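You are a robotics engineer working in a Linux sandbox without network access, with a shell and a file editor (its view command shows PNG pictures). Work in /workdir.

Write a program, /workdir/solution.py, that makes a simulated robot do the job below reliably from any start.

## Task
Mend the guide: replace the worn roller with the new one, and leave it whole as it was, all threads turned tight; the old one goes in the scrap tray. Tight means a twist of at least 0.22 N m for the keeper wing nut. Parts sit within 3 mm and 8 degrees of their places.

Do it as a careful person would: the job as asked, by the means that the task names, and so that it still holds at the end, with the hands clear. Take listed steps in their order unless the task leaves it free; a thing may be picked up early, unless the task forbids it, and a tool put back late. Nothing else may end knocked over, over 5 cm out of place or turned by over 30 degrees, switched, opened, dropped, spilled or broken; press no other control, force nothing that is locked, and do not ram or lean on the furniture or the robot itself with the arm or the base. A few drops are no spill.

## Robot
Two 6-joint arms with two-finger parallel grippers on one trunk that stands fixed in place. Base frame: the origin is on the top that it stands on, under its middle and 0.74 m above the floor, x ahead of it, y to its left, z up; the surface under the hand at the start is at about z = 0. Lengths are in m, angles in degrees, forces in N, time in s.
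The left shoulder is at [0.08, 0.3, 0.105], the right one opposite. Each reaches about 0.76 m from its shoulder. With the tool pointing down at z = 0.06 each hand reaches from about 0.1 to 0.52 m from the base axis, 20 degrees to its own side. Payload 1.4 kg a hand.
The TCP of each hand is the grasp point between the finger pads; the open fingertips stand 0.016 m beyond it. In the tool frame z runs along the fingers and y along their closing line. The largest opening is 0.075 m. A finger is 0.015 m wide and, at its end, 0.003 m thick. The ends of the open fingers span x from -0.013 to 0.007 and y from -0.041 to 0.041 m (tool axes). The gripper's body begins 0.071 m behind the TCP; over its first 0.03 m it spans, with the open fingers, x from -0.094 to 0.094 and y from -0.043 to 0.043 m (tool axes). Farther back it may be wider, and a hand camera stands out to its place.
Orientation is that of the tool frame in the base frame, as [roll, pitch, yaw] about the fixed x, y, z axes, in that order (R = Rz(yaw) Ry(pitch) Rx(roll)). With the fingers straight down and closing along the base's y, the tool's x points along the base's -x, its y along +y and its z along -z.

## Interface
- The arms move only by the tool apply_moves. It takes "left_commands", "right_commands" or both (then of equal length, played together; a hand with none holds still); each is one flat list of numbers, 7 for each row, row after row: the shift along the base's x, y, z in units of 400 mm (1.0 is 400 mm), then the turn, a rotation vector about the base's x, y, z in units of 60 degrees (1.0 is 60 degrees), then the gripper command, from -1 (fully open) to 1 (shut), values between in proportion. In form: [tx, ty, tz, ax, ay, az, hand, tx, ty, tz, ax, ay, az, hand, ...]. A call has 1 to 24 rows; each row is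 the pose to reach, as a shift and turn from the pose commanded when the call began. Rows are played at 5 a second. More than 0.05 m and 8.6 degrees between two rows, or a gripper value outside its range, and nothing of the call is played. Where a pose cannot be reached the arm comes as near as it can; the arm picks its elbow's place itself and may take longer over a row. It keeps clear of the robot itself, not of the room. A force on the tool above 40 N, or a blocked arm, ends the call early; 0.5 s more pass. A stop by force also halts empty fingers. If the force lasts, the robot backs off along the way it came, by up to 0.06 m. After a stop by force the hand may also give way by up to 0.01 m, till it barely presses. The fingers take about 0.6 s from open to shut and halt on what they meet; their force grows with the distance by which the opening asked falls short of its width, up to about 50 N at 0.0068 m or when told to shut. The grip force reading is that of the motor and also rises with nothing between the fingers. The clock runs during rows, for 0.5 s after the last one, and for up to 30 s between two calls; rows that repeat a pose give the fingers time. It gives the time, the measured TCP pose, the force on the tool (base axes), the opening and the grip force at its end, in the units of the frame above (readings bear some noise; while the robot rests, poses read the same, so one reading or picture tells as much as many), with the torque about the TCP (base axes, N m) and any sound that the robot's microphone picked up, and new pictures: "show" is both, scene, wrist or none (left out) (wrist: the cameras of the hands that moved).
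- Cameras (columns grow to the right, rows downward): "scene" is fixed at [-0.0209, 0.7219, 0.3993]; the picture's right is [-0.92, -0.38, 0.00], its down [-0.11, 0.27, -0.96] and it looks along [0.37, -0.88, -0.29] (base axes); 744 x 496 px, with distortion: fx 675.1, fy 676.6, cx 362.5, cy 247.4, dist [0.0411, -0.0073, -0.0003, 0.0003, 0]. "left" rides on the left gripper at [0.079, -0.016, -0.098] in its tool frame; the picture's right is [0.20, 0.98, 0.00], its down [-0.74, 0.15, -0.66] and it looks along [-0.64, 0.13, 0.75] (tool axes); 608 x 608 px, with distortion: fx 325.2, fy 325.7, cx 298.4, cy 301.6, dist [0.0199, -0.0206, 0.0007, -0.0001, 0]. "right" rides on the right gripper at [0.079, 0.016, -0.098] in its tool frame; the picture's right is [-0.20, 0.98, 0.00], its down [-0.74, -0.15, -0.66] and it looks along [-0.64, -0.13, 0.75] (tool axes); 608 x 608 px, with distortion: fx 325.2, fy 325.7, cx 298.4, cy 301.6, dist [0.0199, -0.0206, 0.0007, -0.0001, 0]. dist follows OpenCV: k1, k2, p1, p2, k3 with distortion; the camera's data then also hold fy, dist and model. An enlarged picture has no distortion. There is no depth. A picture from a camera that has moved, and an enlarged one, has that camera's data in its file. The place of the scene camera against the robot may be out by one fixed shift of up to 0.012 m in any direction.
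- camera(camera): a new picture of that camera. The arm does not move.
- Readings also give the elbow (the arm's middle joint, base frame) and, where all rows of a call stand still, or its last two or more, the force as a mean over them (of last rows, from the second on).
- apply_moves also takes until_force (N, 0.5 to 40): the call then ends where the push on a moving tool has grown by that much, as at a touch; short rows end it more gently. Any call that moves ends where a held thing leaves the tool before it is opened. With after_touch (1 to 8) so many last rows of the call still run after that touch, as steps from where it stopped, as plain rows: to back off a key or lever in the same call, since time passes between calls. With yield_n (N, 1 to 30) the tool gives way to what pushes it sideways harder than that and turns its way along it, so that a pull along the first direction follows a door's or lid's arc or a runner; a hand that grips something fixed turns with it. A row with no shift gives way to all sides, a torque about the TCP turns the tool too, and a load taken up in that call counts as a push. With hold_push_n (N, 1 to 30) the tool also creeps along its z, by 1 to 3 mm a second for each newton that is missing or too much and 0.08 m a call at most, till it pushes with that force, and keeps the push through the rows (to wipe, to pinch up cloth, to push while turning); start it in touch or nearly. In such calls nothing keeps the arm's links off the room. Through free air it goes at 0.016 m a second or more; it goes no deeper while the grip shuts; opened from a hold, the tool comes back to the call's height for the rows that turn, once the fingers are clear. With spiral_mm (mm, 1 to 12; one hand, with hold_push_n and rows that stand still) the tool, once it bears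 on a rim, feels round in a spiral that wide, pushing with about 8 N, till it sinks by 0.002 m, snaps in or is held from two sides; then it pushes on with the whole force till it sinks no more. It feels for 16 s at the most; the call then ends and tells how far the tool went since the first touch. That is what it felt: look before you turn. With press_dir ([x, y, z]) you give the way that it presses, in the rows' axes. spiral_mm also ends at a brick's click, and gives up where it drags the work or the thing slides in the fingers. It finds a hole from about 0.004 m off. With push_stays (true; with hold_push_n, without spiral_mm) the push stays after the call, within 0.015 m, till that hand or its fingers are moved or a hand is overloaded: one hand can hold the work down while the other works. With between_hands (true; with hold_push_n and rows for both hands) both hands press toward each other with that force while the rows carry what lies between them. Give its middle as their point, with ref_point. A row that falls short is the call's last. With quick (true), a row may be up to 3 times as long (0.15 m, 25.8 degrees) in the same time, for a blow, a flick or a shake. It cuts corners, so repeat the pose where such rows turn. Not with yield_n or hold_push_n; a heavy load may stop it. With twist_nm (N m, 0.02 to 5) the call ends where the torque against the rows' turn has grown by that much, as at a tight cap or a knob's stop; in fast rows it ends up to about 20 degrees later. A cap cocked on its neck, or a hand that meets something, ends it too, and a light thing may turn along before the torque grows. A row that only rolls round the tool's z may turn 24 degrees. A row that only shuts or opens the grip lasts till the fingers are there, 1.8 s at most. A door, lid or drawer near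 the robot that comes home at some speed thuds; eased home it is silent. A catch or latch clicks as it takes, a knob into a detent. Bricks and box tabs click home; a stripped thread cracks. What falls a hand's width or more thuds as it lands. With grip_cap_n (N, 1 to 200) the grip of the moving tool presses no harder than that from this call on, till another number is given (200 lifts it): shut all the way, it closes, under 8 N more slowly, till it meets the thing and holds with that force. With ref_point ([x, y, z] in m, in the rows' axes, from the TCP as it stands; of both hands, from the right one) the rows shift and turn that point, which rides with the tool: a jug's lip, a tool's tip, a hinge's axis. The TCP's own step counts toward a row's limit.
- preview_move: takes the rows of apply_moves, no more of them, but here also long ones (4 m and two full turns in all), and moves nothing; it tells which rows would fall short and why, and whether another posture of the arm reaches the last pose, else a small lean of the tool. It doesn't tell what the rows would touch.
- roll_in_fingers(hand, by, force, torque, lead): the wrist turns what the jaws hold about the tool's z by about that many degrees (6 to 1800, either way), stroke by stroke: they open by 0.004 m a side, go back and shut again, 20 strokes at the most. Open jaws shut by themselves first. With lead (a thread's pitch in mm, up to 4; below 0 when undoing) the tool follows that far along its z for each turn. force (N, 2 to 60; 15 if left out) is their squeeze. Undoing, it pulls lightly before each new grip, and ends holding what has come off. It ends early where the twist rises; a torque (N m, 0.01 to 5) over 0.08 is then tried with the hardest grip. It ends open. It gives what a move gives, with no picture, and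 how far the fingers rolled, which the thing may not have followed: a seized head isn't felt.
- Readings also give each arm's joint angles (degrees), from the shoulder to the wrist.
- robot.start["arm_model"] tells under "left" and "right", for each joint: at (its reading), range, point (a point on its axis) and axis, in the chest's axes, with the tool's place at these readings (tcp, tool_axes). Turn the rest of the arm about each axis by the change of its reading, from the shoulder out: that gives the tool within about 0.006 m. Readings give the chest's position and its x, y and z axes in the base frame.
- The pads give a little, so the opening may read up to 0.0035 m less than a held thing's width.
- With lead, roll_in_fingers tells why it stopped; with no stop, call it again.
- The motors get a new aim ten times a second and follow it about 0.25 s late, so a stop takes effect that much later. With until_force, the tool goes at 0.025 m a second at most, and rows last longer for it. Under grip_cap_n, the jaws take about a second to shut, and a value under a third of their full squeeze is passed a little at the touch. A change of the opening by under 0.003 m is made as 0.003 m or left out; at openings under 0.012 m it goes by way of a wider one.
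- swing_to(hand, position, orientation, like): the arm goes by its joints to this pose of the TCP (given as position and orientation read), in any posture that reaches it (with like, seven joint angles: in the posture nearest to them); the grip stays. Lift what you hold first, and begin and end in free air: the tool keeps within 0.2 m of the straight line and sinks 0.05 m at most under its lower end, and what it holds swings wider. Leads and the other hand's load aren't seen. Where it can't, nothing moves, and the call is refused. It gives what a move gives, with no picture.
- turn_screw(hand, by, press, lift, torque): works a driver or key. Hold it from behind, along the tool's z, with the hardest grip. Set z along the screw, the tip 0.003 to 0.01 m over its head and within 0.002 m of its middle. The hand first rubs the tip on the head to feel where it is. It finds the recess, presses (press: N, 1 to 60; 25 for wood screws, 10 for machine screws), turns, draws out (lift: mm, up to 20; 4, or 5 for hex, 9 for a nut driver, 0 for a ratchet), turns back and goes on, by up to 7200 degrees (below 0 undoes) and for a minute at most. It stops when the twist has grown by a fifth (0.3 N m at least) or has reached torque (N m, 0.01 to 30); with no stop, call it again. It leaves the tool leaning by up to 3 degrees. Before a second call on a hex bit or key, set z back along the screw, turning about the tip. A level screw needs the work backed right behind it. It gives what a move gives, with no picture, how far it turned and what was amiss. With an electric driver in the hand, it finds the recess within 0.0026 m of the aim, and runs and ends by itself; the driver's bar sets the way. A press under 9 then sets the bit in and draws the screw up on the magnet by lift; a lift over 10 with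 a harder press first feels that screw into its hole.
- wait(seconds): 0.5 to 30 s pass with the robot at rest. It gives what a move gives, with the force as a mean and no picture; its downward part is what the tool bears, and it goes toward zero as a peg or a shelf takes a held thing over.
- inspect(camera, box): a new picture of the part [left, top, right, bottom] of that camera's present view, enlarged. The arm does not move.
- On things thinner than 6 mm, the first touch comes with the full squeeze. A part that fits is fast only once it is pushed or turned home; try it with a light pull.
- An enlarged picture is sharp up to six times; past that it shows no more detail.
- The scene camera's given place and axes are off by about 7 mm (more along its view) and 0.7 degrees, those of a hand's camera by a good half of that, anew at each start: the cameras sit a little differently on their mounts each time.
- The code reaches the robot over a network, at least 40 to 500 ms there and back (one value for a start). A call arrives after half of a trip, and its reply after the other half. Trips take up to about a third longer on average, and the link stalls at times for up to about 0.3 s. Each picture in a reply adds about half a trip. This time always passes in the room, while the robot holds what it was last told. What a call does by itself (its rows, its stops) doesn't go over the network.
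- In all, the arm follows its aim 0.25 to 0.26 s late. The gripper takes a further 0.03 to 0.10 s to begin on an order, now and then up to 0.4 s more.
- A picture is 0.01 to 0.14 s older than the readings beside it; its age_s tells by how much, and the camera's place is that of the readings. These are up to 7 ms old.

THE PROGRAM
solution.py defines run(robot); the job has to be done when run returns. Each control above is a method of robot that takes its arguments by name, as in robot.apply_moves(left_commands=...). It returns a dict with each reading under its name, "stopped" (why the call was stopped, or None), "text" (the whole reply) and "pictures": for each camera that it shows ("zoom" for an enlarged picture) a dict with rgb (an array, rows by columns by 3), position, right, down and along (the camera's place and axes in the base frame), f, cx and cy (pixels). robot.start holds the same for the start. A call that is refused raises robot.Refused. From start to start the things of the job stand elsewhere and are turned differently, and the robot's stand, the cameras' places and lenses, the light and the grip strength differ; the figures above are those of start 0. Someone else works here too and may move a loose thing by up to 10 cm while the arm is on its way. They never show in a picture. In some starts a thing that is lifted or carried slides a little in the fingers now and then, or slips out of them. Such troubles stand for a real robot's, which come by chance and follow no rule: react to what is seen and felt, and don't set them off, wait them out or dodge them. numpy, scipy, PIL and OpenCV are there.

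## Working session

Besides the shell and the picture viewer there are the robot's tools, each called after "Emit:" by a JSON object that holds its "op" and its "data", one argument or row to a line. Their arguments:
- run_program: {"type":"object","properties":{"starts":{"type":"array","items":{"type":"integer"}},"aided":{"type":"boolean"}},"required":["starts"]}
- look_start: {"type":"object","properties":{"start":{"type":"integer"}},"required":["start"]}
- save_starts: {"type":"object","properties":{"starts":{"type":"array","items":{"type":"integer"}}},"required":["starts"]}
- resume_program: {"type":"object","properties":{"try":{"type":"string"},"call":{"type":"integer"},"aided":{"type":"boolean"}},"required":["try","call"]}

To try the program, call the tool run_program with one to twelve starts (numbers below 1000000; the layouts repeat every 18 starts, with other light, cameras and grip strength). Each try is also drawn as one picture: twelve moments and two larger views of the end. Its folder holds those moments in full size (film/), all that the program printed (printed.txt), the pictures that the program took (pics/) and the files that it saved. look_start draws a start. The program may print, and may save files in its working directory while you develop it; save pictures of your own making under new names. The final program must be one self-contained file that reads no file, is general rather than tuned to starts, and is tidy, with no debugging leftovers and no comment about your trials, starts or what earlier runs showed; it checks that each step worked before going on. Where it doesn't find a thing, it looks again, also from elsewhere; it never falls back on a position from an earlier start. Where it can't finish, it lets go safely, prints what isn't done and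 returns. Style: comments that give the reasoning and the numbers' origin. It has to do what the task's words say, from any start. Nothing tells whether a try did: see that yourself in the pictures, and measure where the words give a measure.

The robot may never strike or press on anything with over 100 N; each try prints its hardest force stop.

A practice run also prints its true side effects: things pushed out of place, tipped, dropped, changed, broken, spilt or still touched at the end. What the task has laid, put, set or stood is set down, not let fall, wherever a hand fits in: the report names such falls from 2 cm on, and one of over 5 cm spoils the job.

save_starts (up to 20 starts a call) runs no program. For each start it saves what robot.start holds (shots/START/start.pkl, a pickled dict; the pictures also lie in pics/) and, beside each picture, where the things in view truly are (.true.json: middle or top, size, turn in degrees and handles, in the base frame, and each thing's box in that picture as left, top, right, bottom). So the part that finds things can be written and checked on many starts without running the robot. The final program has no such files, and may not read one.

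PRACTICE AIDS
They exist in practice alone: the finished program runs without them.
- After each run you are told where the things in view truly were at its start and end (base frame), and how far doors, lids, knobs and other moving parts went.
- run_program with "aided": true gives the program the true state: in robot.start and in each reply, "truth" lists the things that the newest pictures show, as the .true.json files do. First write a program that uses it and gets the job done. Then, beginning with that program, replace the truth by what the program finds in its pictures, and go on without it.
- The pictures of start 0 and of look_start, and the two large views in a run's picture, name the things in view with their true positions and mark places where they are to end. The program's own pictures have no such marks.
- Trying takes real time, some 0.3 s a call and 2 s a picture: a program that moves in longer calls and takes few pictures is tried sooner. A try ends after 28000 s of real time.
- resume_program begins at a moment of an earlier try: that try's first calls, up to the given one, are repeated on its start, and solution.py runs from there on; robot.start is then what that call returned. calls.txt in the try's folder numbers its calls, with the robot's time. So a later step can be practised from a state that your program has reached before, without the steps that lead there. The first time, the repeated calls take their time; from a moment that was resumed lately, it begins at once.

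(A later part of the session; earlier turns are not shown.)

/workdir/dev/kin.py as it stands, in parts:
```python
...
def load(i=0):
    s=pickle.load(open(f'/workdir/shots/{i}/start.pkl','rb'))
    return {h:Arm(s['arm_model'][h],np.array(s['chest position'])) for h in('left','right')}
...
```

View /tmp/p.png

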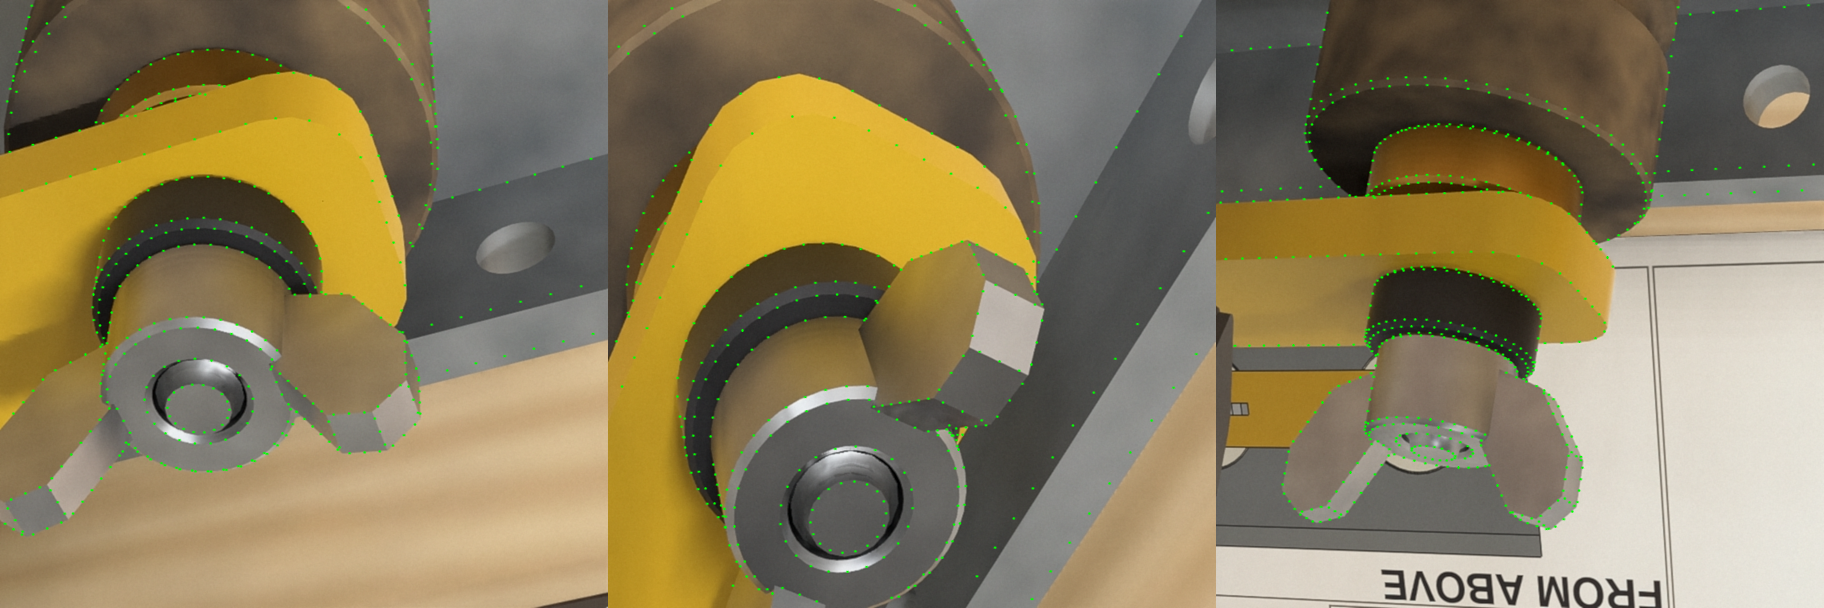

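```bash
cd /workdir; ls; wc -l src/*.py dev/*.py; ls runs
```

```text
dev
pics
runs
shots
solution.py
src
start0
   89 src/10_geometry.py
  151 src/20_shapes.py
  185 src/30_vision.py
   49 dev/base.py
   17 dev/e1.py
   36 dev/e2.py
   17 dev/e3.py
   19 dev/e4.py
   38 dev/kin.py
    8 dev/mont.py
   13 dev/tools.py
  169 dev/vis.py
  791 total
002_start6
003_start11
004_start6
005_start1
005_start10
005_start6
006_start15
007_start1
008_start15
```

```bash
cd /workdir; cat src/10_geometry.py src/20_shapes.py src/30_vision.py
```

```text
import itertools

import cv2
import numpy as np
from scipy.spatial import ConvexHull
from scipy.spatial.transform import Rotation

MM = 0.001
DEG = np.pi / 180
UP = np.array([0.0, 0.0, 1.0])


# ---------------------------------------------------------------- geometry
# Poses are 4 x 4 matrices. A twist is a shift followed by a rotation vector.

def pose(position=(0, 0, 0), rotation=None):
    T = np.eye(4)
    T[:3, 3] = position
    if rotation is not None:
        T[:3, :3] = rotation
    return T


def inverse(T):
    return pose(-T[:3, :3].T @ T[:3, 3], T[:3, :3].T)


def carry(T, points):
    return np.asarray(points) @ T[:3, :3].T + T[:3, 3]


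def rot(vector):
    return Rotation.from_rotvec(vector).as_matrix()


def rotvec(R):
    return Rotation.from_matrix(R).as_rotvec()


def yawed(angle):
    return rot(UP * angle)


def unit(v):
    return v / np.linalg.norm(v, axis=-1, keepdims=True)


def wrap(angle, period=2 * np.pi):
    return (angle + period / 2) % period - period / 2


def at(x=0, y=0, z=0, yaw=0):
    """A level pose, from millimetres."""
    return pose(np.array([x, y, z]) * MM, yawed(yaw))


def shifted(T, shift):
    return pose(T[:3, 3] + shift, T[:3, :3])


def raised(T, height):
    return shifted(T, UP * height)


def turned(T, vector, centre):
    R = rot(vector)
    return pose(centre - R @ centre, R) @ T


def twist(start, end):
    return np.r_[end[:3, 3] - start[:3, 3], rotvec(end[:3, :3] @ start[:3, :3].T)]


def twisted(T, step):
    return pose(T[:3, 3] + step[:3], rot(step[3:]) @ T[:3, :3])


def heading(T):
    return np.arctan2(T[1, 0], T[0, 0])


def tilt(T):
    return np.arccos(np.clip(T[2, 2], -1, 1))


def spread(a, b, step):
    count = max(1, round(abs(b - a) / step))
    return a + (b - a) * (np.arange(count) + 0.5) / count


# ------------------------------------------------------------------ shapes

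class Solid:
    """A convex piece of a part, which shows edges and hides what lies behind it.

    edges holds samples of [point, tangent, normal of one face, normal of the other];
    side is the (radius, bottom, top, step) of a round wall about the z axis.
    """

    def __init__(self, corners, edges=(), side=None):
        self.corners = np.asarray(corners)
        self.planes = np.unique(ConvexHull(corners).equations.round(7), axis=0)
        self.edges = np.concatenate([np.zeros((0, 4, 3)), *edges])
        self.side = side

    def outline(self, eye):
        """Points and tangents of the edges that face the eye."""
        sight = unit(eye - self.edges[:, 0])
        facing = np.einsum("ij,ikj->ik", sight, self.edges[:, 2:]).max(1) > 0.03
        points, tangents = [self.edges[facing, 0]], [self.edges[facing, 1]]
        distance = np.hypot(eye[0], eye[1])
        if self.side and distance > 1.05 * self.side[0]:
            radius, *span = self.side
            heights = spread(*span)[:, None] * UP
            for sign in (-1, 1):
                angle = np.arctan2(eye[1], eye[0]) + sign * np.arccos(radius / distance)
                points.append(heights + [radius * np.cos(angle), radius * np.sin(angle), 0])
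                tangents.append(np.tile(UP, (len(heights), 1)))
        return np.concatenate(points), np.concatenate(tangents)

    def clearance(self, points):
        """A lower bound of the points' distance from the solid."""
        return (points @ self.planes[:, :3].T + self.planes[:, 3]).max(-1)

    def hides(self, points, eye, margin):
        """Whether the line of sight to each point cuts the solid, grown by margin."""
        a = points @ self.planes[:, :3].T + self.planes[:, 3] - margin
        b = eye @ self.planes[:, :3].T + self.planes[:, 3] - margin
        cut = a / np.where(a == b, 1, a - b)
        enter = np.where(a > 0, np.where(b < 0, cut, 2), 0).max(1)
        leave = np.where(b > 0, np.where(a < 0, cut, -1), 1).min(1)
        return enter < leave


def circle(radius, z, faces, step, centre=(0, 0)):
    """Edge samples round the z axis; faces are two normals as (outward, upward)."""
    angle = spread(0, 2 * np.pi, step / radius)
    out = np.c_[np.cos(angle), np.sin(angle), 0 * angle]
    return np.stack([out * radius + [*centre, z], np.cross(UP, out),
                     *[out * r + UP * u for r, u in faces]], 1)


def mouths(radius, height, step, centre=(0, 0)):
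    """The two rims of a through hole."""
    return [circle(radius, z, [(0, way)] * 2, step, centre) for z, way in ((0, -1), (height, 1))]


def cylinder(radius, height, chamfer, bore=0, step=1.5):
    """From millimetres; bore is the radius of the hole's mouth."""
    r, h, c, bore, step = np.array([radius, height, chamfer, bore, step]) * MM
    profile = [(r - c, 0), (r, c), (r, h - c), (r - c, h)]
    faces = [(0, -1), (0.707, -0.707), (1, 0), (0.707, 0.707), (0, 1)]
    edges = [circle(*profile[i], faces[i:i + 2], step) for i in range(4)]
    if bore:
        edges += mouths(bore, h, step)
    corners = [(r * np.cos(a), r * np.sin(a), z) for a in spread(0, 2 * np.pi, 0.4) for z in (0, h)]
    return Solid(corners, edges, (r, c, h - c, step))


def prism(outline, bottom, top, step=3, rounded=False, more_edges=()):
    """From millimetres; the outline runs anticlockwise. Rounded corners show no edge."""
    outline, bottom, top, step = np.array(outline) * MM, bottom * MM, top * MM, step * MM
    outline = np.c_[outline, np.zeros(len(outline))]
    sides = np.roll(outline, -1, 0) - outline
    along = unit(sides)
    out = np.cross(along, UP)
    edges = []
    for i, corner in enumerate(outline):
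        for z, face in ((bottom, -UP), (top, UP)):
            edges += [[corner + along[i] * s + UP * z, along[i], out[i], face]
                      for s in spread(0, np.linalg.norm(sides[i]), step)]
        if not rounded:
            edges += [[corner + UP * z, UP, out[i - 1], out[i]] for z in spread(bottom, top, step)]
    return Solid(np.r_[outline + UP * bottom, outline + UP * top], [np.array(edges), *more_edges])


def block(x0, x1, y0, y1, bottom, top, step=4):
    return prism([(x0, y0), (x1, y0), (x1, y1), (x0, y1)], bottom, top, step)


def rounded_outline(half_x, half_y, radius):
    return [(sx * (half_x - radius) + radius * np.cos(a), sy * (half_y - radius) + radius * np.sin(a))
            for k, (sx, sy) in enumerate([(1, 1), (-1, 1), (-1, -1), (1, -1)])
            for a in np.linspace(k, k + 1, 5) * np.pi / 2]


def placed(T, body):
    """A body is a list of (solid, pose)."""
    return [(solid, T @ place) for solid, place in body]


# The world frame is the guide's own: its origin lies on the bench midway between the two
# posts, x points to the bracket's upright wall, y along the posts. All sizes are those of
# the guide's parts; a part's origin is the middle of its underside.
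BOARD = 16 * MM
POST_Y = 44 * MM
STUD_TOP = 113 * MM
WING = [(7.5, 2.2), (15, 5), (20, 13), (20, 19), (17, 22), (13, 21), (7.5, 12)]

BRACKET = [(block(-42, 52, -90, 90, 10, 22), at()), (block(44, 52, -90, 90, 22, 50), at())]
for _y in (-44, 44):
    BRACKET += [(cylinder(6, 62, 0.3, step=2), at(0, _y, 22)),
                (cylinder(4, 30, 1.2, step=1), at(0, _y, 83))]

WASHER = [(cylinder(13.7, 8, 0.8, 7), at())]
ROLLER = [(cylinder(23, 44, 0.8, 7, step=2.5), at())]
COLLAR = [(cylinder(11, 8, 0.8, 5), at())]
PLATE = [(prism(rounded_outline(14, 62, 8), 0, 8, 2.5, True,
                mouths(5 * MM, 8 * MM, 1.5 * MM, (0, POST_Y))
                + mouths(5 * MM, 8 * MM, 1.5 * MM, (0, -POST_Y))), at())]
NUT = [(cylinder(9, 12, 0.8, 4.9), at())] + [
    (prism(WING, -2, 2, 1.5), pose(rotation=yawed(a) @ rot([np.pi / 2, 0, 0]))) for a in (0, np.pi)]

# One finger in the tool's axes, in millimetres, with y counted outward from its pad.
FINGER_TIP = [(-3.6, 0, 16), (7, 0, 15.5), (7.3, 2.9, 15), (-3.6, 2.9, 16)]
FINGER_KNEE = [(-30, 0, -11.5), (8, 0, -11.5), (6.8, 7.7, -11.5), (-30, 7.7, -11.5)]
FINGER_ROOT = [(-70, 1, -58), (10, 1, -58), (8, 25, -58), (-70, 25, -58)]
PAD_EDGES = [((7, 0, 15.5), (-3.6, 0, 16)), ((-3.6, 0, 16), (-17, 0, 2.4)),
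             ((-17, 0, 2.4), (-47, 2.2, -29.5))]
BACK_EDGES = [((7.3, 2.9, 15), (6.8, 7.7, -11.5)), ((6.8, 7.7, -11.5), (7.5, 20, -43))]


def finger(side):
    """The finger on the tool's +y or -y side, as two convex pieces."""
    scale = np.array([1, side, 1]) * MM
    edges = []
    for lines, face in ((PAD_EDGES, [0, -side, 0]), (BACK_EDGES, [1, 0, 0])):
        for a, b in np.array(lines) * scale:
            edges += [[a + (b - a) * s, unit(b - a), face, face] for s in np.linspace(0.1, 0.9, 14)]
    return [Solid(np.array(FINGER_TIP + FINGER_KNEE) * scale, [np.array(edges)]),
            Solid(np.array(FINGER_KNEE + FINGER_ROOT) * scale)]


FINGERS = {side: finger(side) for side in (-1, 1)}
PALM = Solid(np.array(list(itertools.product((-94, 14), (-60, 60), (-110, -58)))) * MM)


def fingers(gap):
    return [(solid, pose((0, side * gap / 2, 0))) for side in FINGERS for solid in FINGERS[side]]


# ------------------------------------------------------------------ vision
# Things are found by laying the edges of their known shapes on the edges of a picture.

BINS = 12
RANDOM = np.random.default_rng(0)


class View:
    """A picture without distortion. Points are in the camera's frame."""

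    def __init__(self, picture):
        self.rgb = picture["rgb"]
        self.size = np.array(self.rgb.shape[1::-1])
        self.focal = np.array([picture["f"], picture.get("fy", picture["f"])])
        self.centre = np.array([picture["cx"], picture["cy"]])
        if "dist" in picture:
            K = np.r_[np.c_[np.diag(self.focal), self.centre], [UP]]
            maps = cv2.initUndistortRectifyMap(K, np.array(picture["dist"], float), None, K,
                                               self.rgb.shape[1::-1], cv2.CV_32FC1)
            self.rgb = cv2.remap(self.rgb, *maps, cv2.INTER_CUBIC, borderMode=cv2.BORDER_REPLICATE)
        # On a log scale an edge is as strong in the shade as in the light.
        self.log = np.log(cv2.GaussianBlur(self.rgb.astype(np.float32), (0, 0), 0.7) + 20)
        self.distances = None

    def pixels(self, points):
        return points[..., :2] / np.maximum(points[..., 2:], 0.005) * self.focal + self.centre

    def rays(self, pixels):
        flat = (np.atleast_2d(pixels) - self.centre) / self.focal
        return np.c_[flat, np.ones(len(flat))]

    def inside(self, points):
        pixels = self.pixels(points)
        return (points[..., 2] > 0.02) & ((pixels > 4) & (pixels < self.size - 5)).all(-1)

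    def sample(self, image, pixels):
        x, y = np.moveaxis(pixels.astype(np.float32), -1, 0)
        return cv2.remap(image, x, y, cv2.INTER_LINEAR, borderMode=cv2.BORDER_REPLICATE)

    def edge_distances(self):
        """For each of BINS directions, every pixel's distance from an edge that runs that way."""
        if self.distances is None:
            image = cv2.GaussianBlur(self.log, (0, 0), 0.8)
            gx, gy = (cv2.Sobel(image, cv2.CV_32F, *order) / 8 for order in ((1, 0), (0, 1)))
            xx, yy, xy = (gx * gx).sum(2), (gy * gy).sum(2), (gx * gy).sum(2)
            angle = np.arctan2(2 * xy, xx - yy) / 2
            strength = 4000 * np.sqrt((xx + yy) / 2 + np.hypot((xx - yy) / 2, xy))
            edges = cv2.Canny((strength * np.cos(angle)).astype(np.int16),
                              (strength * np.sin(angle)).astype(np.int16), 80, 160, L2gradient=True)
            self.distances = np.stack([
                cv2.distanceTransform(
                    ((edges == 0) | (abs(wrap(angle - k * np.pi / BINS, np.pi)) > 17 * DEG))
                    .astype(np.uint8), cv2.DIST_L2, 3) for k in range(BINS)])
        return self.distances

    def agreement(self, points, tangents, motions, blur):
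        """How well the edge samples lie on like edges after each of many motions, 0 to 1."""
        turns = motions[:, :3, :3].transpose(0, 2, 1).astype(np.float32)
        points = points.astype(np.float32) @ turns + motions[:, None, :3, 3].astype(np.float32)
        tangents = tangents.astype(np.float32) @ turns
        run = tangents[..., :2] * points[..., 2:] - points[..., :2] * tangents[..., 2:]
        way = np.rint(np.arctan2(run[..., 0], -run[..., 1]) * BINS / np.pi).astype(int) % BINS
        pixels = np.rint(self.pixels(points)).astype(int)
        inside = ((pixels >= 0) & (pixels < self.size)).all(-1)
        distance = self.edge_distances()[way, pixels[..., 1] * inside, pixels[..., 0] * inside]
        return np.where(inside, 1 / (1 + (distance / blur) ** 2), 0.25).mean(1)

    def match(self, points, tangents, blur):
        """For each edge sample its normal, the way along it to the nearest edge, and a weight."""
        pixels = self.pixels(points)
        along = unit(self.pixels(points + 1e-4 * tangents) - pixels)
        normal = np.c_[along[:, 1], -along[:, 0]]
        reach = np.ceil(2.5 * blur) + 1
        steps = np.arange(-reach, reach + 0.1, 0.5)
        lines = pixels[:, None] + steps[:, None] * normal[:, None]
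        profile = sum(self.sample(self.log, lines + s * along[:, None]) for s in (-1.5, 0, 1.5)) / 3
        slope = np.linalg.norm(profile[:, 2:] - profile[:, :-2], axis=2)
        before, here, after, steps = slope[:, :-2], slope[:, 1:-1], slope[:, 2:], steps[2:-2]
        weight = ((here >= before) & (here > after)) * here ** 2 / (here ** 2 + 0.04 ** 2) \
            * np.exp(-0.5 * (steps / blur) ** 2)
        best = np.arange(len(points)), weight.argmax(1)
        bend = np.minimum(before[best] - 2 * here[best] + after[best], -1e-9)
        offset = steps[best[1]] + np.clip(0.25 * (before[best] - after[best]) / bend, -0.5, 0.5)
        return normal, offset, weight[best]


def unhidden(points, others, margin):
    seen = np.ones(len(points), bool)
    for solid, place in others:
        back = inverse(place)
        seen &= ~solid.hides(carry(back, points), back[:3, 3], margin)
    return seen


def visible_edges(body, others):
    """Edge samples of a body that the camera sees past its own pieces and the others."""
    points, tangents, owner = [], [], []
    for i, (solid, place) in enumerate(body):
        p, t = solid.outline(inverse(place)[:3, 3])
        points.append(carry(place, p))
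        tangents.append(t @ place[:3, :3].T)
        owner.append(np.full(len(p), i))
    points, tangents, owner = map(np.concatenate, (points, tangents, owner))
    seen = unhidden(points, others, -0.2 * MM)
    for i, piece in enumerate(body):
        seen &= unhidden(points, [piece], -0.2 * MM) | (owner == i)
    return points[seen], tangents[seen]


class Fit:
    """The pose of a body in the camera's frame, from one or more views taken at one place.

    guess is what is believed beforehand, and doubt its standard deviation as a twist along
    and about the axes of the pose pivot. score is the share of the body's edges that the
    last view confirms, and count is how many samples of them it could see.
    """

    def __init__(self, views, body, guess, pivot, doubt, others=(), seek=1000):
        self.body, self.guess, self.pivot, self.others = body, guess, pivot, others
        self.doubt = np.asarray(doubt, float)
        self.state = np.zeros(6)
        self.score, self.count, self.information = 0.0, 0, np.zeros((6, 6))
        if seek:
            self.seek(views[0], seek)
        for used in range(1, len(views) + 1):
            for blur in (3, 2, 1.4, 1):
                self.refine(views[:used], blur)
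        self.pose = self.motions(self.state[None])[0] @ guess

    def motions(self, states):
        steps = states * self.doubt
        local = np.tile(np.eye(4), (len(steps), 1, 1))
        local[:, :3, :3], local[:, :3, 3] = rot(steps[:, 3:]), steps[:, :3]
        return self.pivot @ local @ inverse(self.pivot)

    def edges(self):
        """The motion from the guess so far, and the edge samples that are visible after it."""
        motion = self.motions(self.state[None])[0]
        return motion, *visible_edges(placed(motion @ self.guess, self.body), self.others)

    def seek(self, view, count):
        """Narrow a cloud of random poses down to the best few, as the edges get sharper."""
        states = RANDOM.normal(size=(3 * count, 6))
        for turn in range(9):
            if turn % 3 == 0:
                motion, points, tangents = self.edges()
                some = RANDOM.permutation(np.flatnonzero(view.inside(points)))[:200]
                if len(some) < 10:
                    return
                back = inverse(motion)
                points, tangents = carry(back, points[some]), tangents[some] @ back[:3, :3].T
            scale = 0.72 ** turn
            merit = view.agreement(points, tangents, self.motions(states), max(1.5, 7 * scale))
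            best = states[np.argsort(0.002 * (states ** 2).sum(1) - merit)[:40]]
            states = np.r_[best, RANDOM.choice(best, count) + RANDOM.normal(size=(count, 6)) * 0.45 * scale]
            self.state = best[0]

    def refine(self, views, blur):
        """Gauss-Newton steps on the distances to the nearest edges."""
        first, all_points, all_tangents = self.edges()
        axes = self.pivot[:3, :3]
        for _ in range(3):
            motion = self.motions(self.state[None])[0]
            since = motion @ inverse(first)
            centre = carry(motion, self.pivot[:3, 3])
            information, pull = np.zeros((6, 6)), np.zeros(6)
            for view in views:
                inside = view.inside(carry(since, all_points))
                self.score, self.count = 0.0, inside.sum()
                if self.count < 10:
                    continue
                points = carry(since, all_points[inside])
                normal, offset, weight = view.match(points, all_tangents[inside] @ since[:3, :3].T, blur)
                across = normal * view.focal
                rate = np.c_[across, -(across * points[:, :2]).sum(1) / points[:, 2]] / points[:, 2:]
                J = np.c_[rate @ axes, np.cross(points - centre, rate) @ axes]
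                # Neighbouring samples err alike, so each counts as uncertain by twice the blur.
                information += J.T @ (J * weight[:, None]) / (2 * blur) ** 2
                pull += J.T @ (weight * offset) / (2 * blur) ** 2
                self.score = weight.mean()
            self.information = information
            self.state = self.state + np.linalg.solve(
                information * np.outer(self.doubt, self.doubt) + np.eye(6), pull * self.doubt - self.state)
```

```bash
cd /workdir; cat dev/tools.py dev/base.py dev/kin.py dev/mont.py; cat solution.py
```

```text
import sys,glob,pickle
for f in sorted(glob.glob('/workdir/src/*.py')): exec(compile(open(f).read(),f,'exec'))
np.set_printoptions(precision=2,suppress=True,linewidth=170)
def draw(view,body,others=(),im=None,col=(0,255,0),k=1):
    P,T=visible_edges(body,others); P=P[view.inside(P)]
    if im is None: im=cv2.resize(view.rgb[:,:,::-1],None,fx=k,fy=k,interpolation=cv2.INTER_CUBIC)
    for u in view.pixels(P): cv2.circle(im,tuple(int(round(x*16)) for x in (u+.5)*k-.5),10,col,-1,cv2.LINE_AA,4)
    return im
def campose(pic): return pose(pic['position'],Rotation.from_matrix(np.c_[pic['right'],pic['down'],pic['along']]).as_matrix())
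def tile(ims,cols):
    ims=list(ims)
    while len(ims)%cols: ims.append(np.zeros_like(ims[0]))
    return np.vstack([np.hstack(ims[i:i+cols]) for i in range(0,len(ims),cols)])
import numpy as np, cv2, pickle, time
from scipy.spatial.transform import Rotation as Rot
LOG=open('log.txt','w')
def log(*a):
    print(*a,file=LOG,flush=True)
np.set_printoptions(precision=4,suppress=True,linewidth=160)
DOWN=np.diag([-1.,1,-1])
def Rz(a): return Rot.from_euler('z',a,degrees=True).as_matrix()
def Ry(a): return Rot.from_euler('y',a,degrees=True).as_matrix()
def Rx(a): return Rot.from_euler('x',a,degrees=True).as_matrix()
def rv(R): return Rot.from_matrix(R).as_rotvec()
def ex(v): return Rot.from_rotvec(v).as_matrix()
def dump(name,obj): pickle.dump(obj,open(name+'.pkl','wb'))
class Hand:
    def __init__(s,robot,name):
        s.robot=robot; s.name=name; s.r=robot.start; s.grip=-1.
        s.cp,s.cR=s.pose()
        s.base=np.array([0.06,0.3 if name=='left' else -0.3,0])
    def pose(s):
        return np.array(s.r[s.name+'_position']),Rot.from_euler('xyz',s.r[s.name+'_orientation'],degrees=True).as_matrix()
    def get(s,k): return np.array(s.r[s.name+'_'+k])
    def play(s,poses,**kw):
        for i in range(0,len(poses),24):
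            part=poses[i:i+24]; rows=[]
            for p,R,g in part:
                rows+=list((p-s.cp)/0.4)+list(np.degrees(rv(R@s.cR.T))/60)+[g]
            s.r=s.robot.apply_moves(**{s.name+'_commands':[float(x) for x in rows]},**kw)
            s.cp,s.cR,s.grip=part[-1]
            extra=[l for l in s.r['text'].split('\n') if not l.startswith(('left_','right_','clock','chest')) and 'joints allow' not in l]
            if extra or s.r['stopped']: log('   !',s.r['stopped'],extra)
        return s.r
    def line(s,p,R,grip=None,step=0.03,astep=7,hold=0):
        g=s.grip if grip is None else grip
        v=rv(R@s.cR.T); n=max(1,int(np.ceil(max(np.linalg.norm(p-s.cp)/step,np.degrees(np.linalg.norm(v))/astep))))
        return [(s.cp+(p-s.cp)*min(k,n)/n,ex(v*min(k,n)/n)@s.cR,g) for k in range(1,n+1+hold)]
    def go(s,p,R,grip=None,step=0.03,astep=7,hold=0,**kw):
        return s.play(s.line(np.array(p,float),R,grip,step,astep,hold),**kw)
    def aim(s,p,lean,roll=0,side=0):
        d=np.array(p)-s.base; az=np.degrees(np.arctan2(d[1],d[0]))
        return Rz(az)@Rx(side)@Ry(-lean)@Rz(roll)@DOWN
    def state(s):
        p,R=s.pose()
        return 't %.1f p %s e %s eR %s F %s M %s gap %.4f gf %.1f q %s'%(s.r['clock'],p,np.round((p-s.cp)*1e3,1),np.round(np.degrees(rv(R@s.cR.T)),1),s.get('force'),s.get('moment'),s.get('finger_gap'),s.get('finger_force'),s.get('joint angles'))
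def proj(pic,P):
    d=np.atleast_2d(P)-pic['position']
    x=d@pic['right']; y=d@pic['down']; z=d@pic['along']
    return np.c_[pic['cx']+pic['f']*x/z,pic['cy']+pic.get('fy',pic['f'])*y/z]
def save(name,p):
    cv2.imwrite(name+'.png',np.ascontiguousarray(p['rgb'][:,:,::-1]))
import numpy as np, pickle
from scipy.spatial.transform import Rotation as Rot
from scipy.optimize import least_squares
class Arm:
    def __init__(s, model, chest):
        idx=[0,1,3,4,5,6]
        s.q0=np.array(model['at'])[idx]; s.rng=np.array(model['range'])[idx]
        s.pt=np.array(model['point'])[idx]+chest; s.ax=np.array(model['axis'])[idx]
        s.ax/=np.linalg.norm(s.ax,axis=1)[:,None]
        s.tcp=np.array(model['tcp'])+chest; s.R=Rot.from_matrix(np.array(model['tool_axes']).T).as_matrix()
    def fk(s,q,jac=False):
        R=np.eye(3); t=np.zeros(3); A=[];P=[]
        for i in range(6):
            A.append(R@s.ax[i]); P.append(R@s.pt[i]+t)
            Ri=Rot.from_rotvec(s.ax[i]*np.radians(q[i]-s.q0[i])).as_matrix()
            t=t+R@(s.pt[i]-Ri@s.pt[i]); R=R@Ri
        p=R@s.tcp+t; Rt=R@s.R
        if jac:
            J=np.array([np.r_[np.cross(a,p-o),a] for a,o in zip(A,P)]).T
            return p,Rt,J
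        return p,Rt
    def ik(s,p,R,q=None,n=60):
        q=(s.q0 if q is None else q).copy()
        for _ in range(n):
            pp,RR,J=s.fk(q,True)
            e=np.r_[p-pp,Rot.from_matrix(R@RR.T).as_rotvec()]
            if np.abs(e).max()<1e-5: break
            dq=np.degrees(J.T@np.linalg.solve(J@J.T+1e-4*np.eye(6),e))
            q+=dq*min(1,15/np.abs(dq).max())
        return q,np.linalg.norm(e[:3])+0.1*np.linalg.norm(e[3:])
    def margin(s,q): return np.minimum(q-s.rng[:,0],s.rng[:,1]-q)
def load(i=0):
    s=pickle.load(open(f'/workdir/shots/{i}/start.pkl','rb'))
    return {h:Arm(s['arm_model'][h],np.array(s['chest position'])) for h in('left','right')}
DOWN=np.diag([-1.,1,-1])
def Rz(a): return Rot.from_euler('z',a,degrees=True).as_matrix()
def Ry(a): return Rot.from_euler('y',a,degrees=True).as_matrix()
def Rx(a): return Rot.from_euler('x',a,degrees=True).as_matrix()
import sys,cv2,numpy as np
out,cols,w=sys.argv[1],int(sys.argv[2]),int(sys.argv[3])
ims=[cv2.imread(f) for f in sys.argv[4:]]
h=int(w*ims[0].shape[0]/ims[0].shape[1])
ims=[cv2.resize(i,(w,h),interpolation=cv2.INTER_AREA) for i in ims]
for i,f in zip(ims,sys.argv[4:]): cv2.putText(i,f.split('/')[-1][:-4],(3,14),0,0.45,(255,255,0),1)
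while len(ims)%cols: ims.append(np.zeros_like(ims[0]))
cv2.imwrite(out,np.vstack([np.hstack(ims[i:i+cols]) for i in range(0,len(ims),cols)]))
import numpy as np, cv2, pickle, time
from scipy.spatial.transform import Rotation as Rot
LOG=open('log.txt','w')
def log(*a):
    print(*a,file=LOG,flush=True)
np.set_printoptions(precision=4,suppress=True,linewidth=160)
DOWN=np.diag([-1.,1,-1])
def Rz(a): return Rot.from_euler('z',a,degrees=True).as_matrix()
def Ry(a): return Rot.from_euler('y',a,degrees=True).as_matrix()
def Rx(a): return Rot.from_euler('x',a,degrees=True).as_matrix()
def rv(R): return Rot.from_matrix(R).as_rotvec()
def ex(v): return Rot.from_rotvec(v).as_matrix()
def dump(name,obj): pickle.dump(obj,open(name+'.pkl','wb'))
class Hand:
    def __init__(s,robot,name):
        s.robot=robot; s.name=name; s.r=robot.start; s.grip=-1.
        s.cp,s.cR=s.pose()
        s.base=np.array([0.06,0.3 if name=='left' else -0.3,0])
    def pose(s):
        return np.array(s.r[s.name+'_position']),Rot.from_euler('xyz',s.r[s.name+'_orientation'],degrees=True).as_matrix()
    def get(s,k): return np.array(s.r[s.name+'_'+k])
    def play(s,poses,**kw):
        for i in range(0,len(poses),24):
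            part=poses[i:i+24]; rows=[]
            for p,R,g in part:
                rows+=list((p-s.cp)/0.4)+list(np.degrees(rv(R@s.cR.T))/60)+[g]
            s.r=s.robot.apply_moves(**{s.name+'_commands':[float(x) for x in rows]},**kw)
            s.cp,s.cR,s.grip=part[-1]
            extra=[l for l in s.r['text'].split('\n') if not l.startswith(('left_','right_','clock','chest')) and 'joints allow' not in l]
            if extra or s.r['stopped']: log('   !',s.r['stopped'],extra)
        return s.r
    def line(s,p,R,grip=None,step=0.03,astep=7,hold=0):
        g=s.grip if grip is None else grip
        v=rv(R@s.cR.T); n=max(1,int(np.ceil(max(np.linalg.norm(p-s.cp)/step,np.degrees(np.linalg.norm(v))/astep))))
        return [(s.cp+(p-s.cp)*min(k,n)/n,ex(v*min(k,n)/n)@s.cR,g) for k in range(1,n+1+hold)]
    def go(s,p,R,grip=None,step=0.03,astep=7,hold=0,**kw):
        return s.play(s.line(np.array(p,float),R,grip,step,astep,hold),**kw)
    def aim(s,p,lean,roll=0,side=0):
        d=np.array(p)-s.base; az=np.degrees(np.arctan2(d[1],d[0]))
        return Rz(az)@Rx(side)@Ry(-lean)@Rz(roll)@DOWN
    def state(s):
        p,R=s.pose()
        return 't %.1f p %s e %s eR %s F %s M %s gap %.4f gf %.1f q %s'%(s.r['clock'],p,np.round((p-s.cp)*1e3,1),np.round(np.degrees(rv(R@s.cR.T)),1),s.get('force'),s.get('moment'),s.get('finger_gap'),s.get('finger_force'),s.get('joint angles'))
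def proj(pic,P):
    d=np.atleast_2d(P)-pic['position']
    x=d@pic['right']; y=d@pic['down']; z=d@pic['along']
    return np.c_[pic['cx']+pic['f']*x/z,pic['cy']+pic.get('fy',pic['f'])*y/z]
def save(name,p):
    cv2.imwrite(name+'.png',np.ascontiguousarray(p['rgb'][:,:,::-1]))
import sys; sys.path.insert(0,'/workdir/dev')
from kin import Arm
def run(robot):
    rng=np.random.default_rng(1)
    H=Hand(robot,'left'); A=Arm(robot.start['arm_model']['left'],np.array(robot.start['chest position']))
    p=np.array([0.35,0.22,0.15]); R=H.aim(p,18); H.go(p,R,hold=2)
    q0,_=A.ik(p,R); b=np.array([.45,1.2,1.1,.9,.75,.7]); sg=np.array([1,1,-1,1,1,1])
    rec=[]
    pats={'p2a2':np.linspace(2,.6,10)*(-1)**np.arange(10),'p2a3':np.linspace(3,.6,16)*(-1)**np.arange(16),
      'p4':np.linspace(1.8,.6,20)*(-1)**(np.arange(20)//2),'p2a3s':np.linspace(3,1,8)*(-1)**np.arange(8),'p2c':np.r_[1,np.full(14,2),1]*(-1)**np.arange(16)}
    for name,pat in pats.items():
        for k in range(14):
            q=q0+rng.uniform(-1,1,6)*.8
            H.play([(*A.fk(q+a*b*sg),-1) for a in np.r_[pat,0,0]])
            qm=H.get('joint angles')[[0,1,3,4,5,6]]; qm,_=A.ik(*H.pose(),qm)
            rec.append((name,q,qm,H.pose()[0]-A.fk(q)[0]))
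        e=np.array([(r[2]-r[1]) for r in rec[-14:]]); c=np.array([r[3] for r in rec[-14:]])*1e3
        log(name,'mean',e.mean(0).round(2),'sd',e.std(0).round(2),'cart',c.mean(0).round(1),c.std(0).round(2))
    dump('data',rec)
```

View /workdir/start0/pics/000_scene.png

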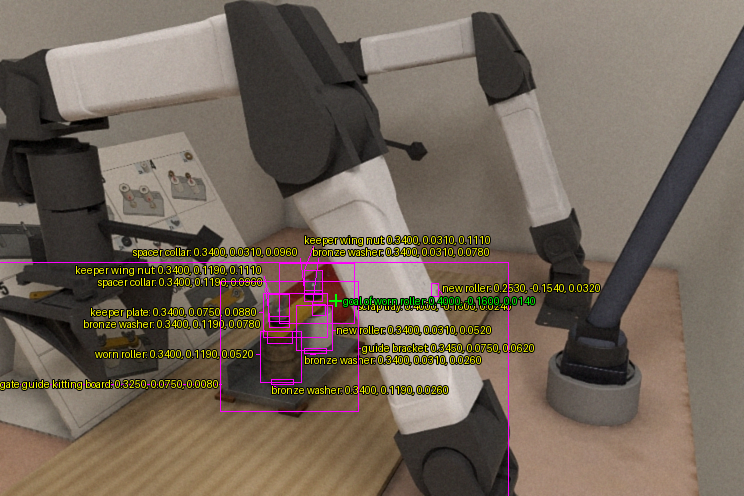

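```bash
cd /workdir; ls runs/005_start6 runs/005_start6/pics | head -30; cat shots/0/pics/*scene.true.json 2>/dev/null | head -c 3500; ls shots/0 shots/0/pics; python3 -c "
import pickle
s=pickle.load(open('shots/0/start.pkl','rb'))
print(s.keys()); print(s['arm_model']['left']); print({k:v for k,v in s['pictures']['left'].items() if k!='rgb'})"
```

```text
runs/005_start6:
calls.txt
data.pkl
film
film.png
log.txt
pics
printed.txt
solution.py

runs/005_start6/pics:
000_left.json
000_left.png
000_right.json
000_right.png
000_scene.json
000_scene.png
003_left.json
003_left.png
006_left.json
006_left.png
008_left.json
008_left.png
011_left.json
011_left.png
013_left.json
013_left.png
016_left.json
016_left.png
018_left.json
{"time_s": 0.0, "things": [{"name": "bronze washer", "centre": [0.34, 0.119, 0.026], "size": [0.028, 0.028, 0.008], "yaw": -90.0, "tilt": 0, "foot_top_z": [0.022, 0.03], "box": [271, 379, 293, 384]}, {"name": "bronze washer", "centre": [0.34, 0.031, 0.026], "size": [0.028, 0.028, 0.008], "yaw": -90.0, "tilt": 0, "foot_top_z": [0.022, 0.03], "box": [304, 348, 326, 353]}, {"name": "bronze washer", "centre": [0.34, 0.119, 0.078], "size": [0.028, 0.028, 0.008], "yaw": -90.0, "tilt": 0, "foot_top_z": [0.074, 0.082], "box": [267, 331, 292, 343]}, {"name": "bronze washer", "centre": [0.34, 0.031, 0.078], "size": [0.028, 0.028, 0.008], "yaw": -90.0, "tilt": 0, "foot_top_z": [0.074, 0.082], "box": [312, 304, 325, 315]}, {"name": "new roller", "centre": [0.253, -0.154, 0.032], "size": [0.047, 0.047, 0.044], "yaw": -54.0, "tilt": 0, "foot_top_z": [0.01, 0.054], "box": [431, 283, 438, 296]}, {"name": "new roller", "centre": [0.34, 0.031, 0.052], "size": [0.047, 0.047, 0.044], "yaw": -90.0, "tilt": 0, "foot_top_z": [0.03, 0.074], "box": [296, 305, 332, 350]}, {"name":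 "keeper plate", "centre": [0.34, 0.075, 0.088], "size": [0.124, 0.028, 0.008], "yaw": -90.0, "tilt": 0, "foot_top_z": [0.084, 0.092], "box": [263, 293, 327, 337]}, {"name": "spacer collar", "centre": [0.34, 0.119, 0.096], "size": [0.023, 0.023, 0.008], "yaw": -90.0, "tilt": 0, "foot_top_z": [0.092, 0.1], "box": [269, 316, 289, 327]}, {"name": "spacer collar", "centre": [0.34, 0.031, 0.096], "size": [0.023, 0.023, 0.008], "yaw": -90.0, "tilt": 0, "foot_top_z": [0.092, 0.1], "box": [304, 290, 322, 301]}, {"name": "keeper wing nut", "centre": [0.34, 0.119, 0.111], "size": [0.04, 0.019, 0.022], "yaw": -90.0, "tilt": 0, "foot_top_z": [0.1, 0.122], "box": [268, 294, 289, 321]}, {"name": "keeper wing nut", "centre": [0.34, 0.031, 0.111], "size": [0.04, 0.019, 0.022], "yaw": -90.0, "tilt": 0, "foot_top_z": [0.1, 0.122], "box": [304, 270, 322, 294]}, {"name": "worn roller", "centre": [0.34, 0.119, 0.052], "size": [0.047, 0.047, 0.044], "yaw": -90.0, "tilt": 0, "foot_top_z": [0.03, 0.074], "box": [260, 331, 301, 382]}, {"name": "guide scrap", "top": [0.4, -0.16, 0.014], "size": [0.164, 0.104], "yaw": -90.0}, {"name": "scrap tray", "centre": [0.4, -0.16, 0.024], "size": [0.17, 0.11, 0.028], "yaw": -90.0, "tilt": 0, "foot_top_z": [0.01, 0.038], "box": [279, 263, 354, 323]}, {"name": "guide bracket", "centre": [0.345, 0.075, 0.062], "size": [0.18, 0.094, 0.103], "yaw": -90.0, "tilt": 0, "foot_top_z": [0.01, 0.113], "box": [220, 281, 358, 411]}, {"name": "gate guide kitting board", "centre": [0.325, 0.075, 0.008], "size": [0.86, 0.32, 0.016], "yaw": -90.0, "tilt": 0, "foot_top_z": [0.0, 0.016], "box": [-19, 262, 508, 508]}]}shots/0:
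pics
start.pkl

shots/0/pics:
000_left.json
000_left.png
000_left.true.json
000_right.json
000_right.png
000_right.true.json
000_scene.json
000_scene.png
000_scene.true.json
dict_keys(['stopped', 'text', 'clock', 'left_position', 'left_orientation', 'left_force', 'left_moment', 'left_finger_gap', 'left_finger_force', 'left_joint angles', 'left_elbow', 'right_position', 'right_orientation', 'right_force', 'right_moment', 'right_finger_gap', 'right_finger_force', 'right_joint angles', 'right_elbow', 'chest position', 'chest axes', 'pictures', 'arm_model'])
{'at': [0.57, 25.4, 0.01, 73.6, 81.68, 89.46, 0.82], 'range': [[-148.0, 173.0], [-88.0, 118.0], [0.0, 0.0], [2.0, 175.0], [-88.0, 88.0], [2.0, 178.0], [-118.0, 118.0]], 'point': [[0.06, 0.3, -0.0409], [0.08, 0.2998, 0.0], [0.08, 0.2998, 0.0], [0.1933, 0.2987, 0.2385], [0.4446, 0.2962, 0.2594], [0.4832, 0.2958, 0.185], [0.4433, 0.2959, 0.1501]], 'axis': [[0.0, 0.0, -1.0], [0.0099, 1.0, 0.0], [0.0, 0.0, 0.0], [0.0099, 1.0, 0.0], [0.0099, 1.0, 0.0], [0.9999, -0.0099, -0.0119], [0.012, 0.0094, 0.9999]], 'slides': [False, False, False, False, False, False, False], 'tcp': [0.3977, 0.2944, 0.0197], 'tool_axes': [[-0.9999, -0.0043, 0.0121], [-0.0045, 0.9999, -0.0093], [-0.012, -0.0094, -0.9999]]}
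{'position': array([0.321 , 0.2786, 0.2237]), 'right': array([-0.2066,  0.9785, -0.0077]), 'down': array([0.745 , 0.1624, 0.647 ]), 'along': array([ 0.6343,  0.1279, -0.7624]), 'f': 325.2, 'cx': 298.4, 'cy': 301.6, 'fy': 325.7, 'dist': array([ 0.0199, -0.0206,  0.0007, -0.0001,  0.    ]), 'model': 'radial', 'age_s': 0.054}
```

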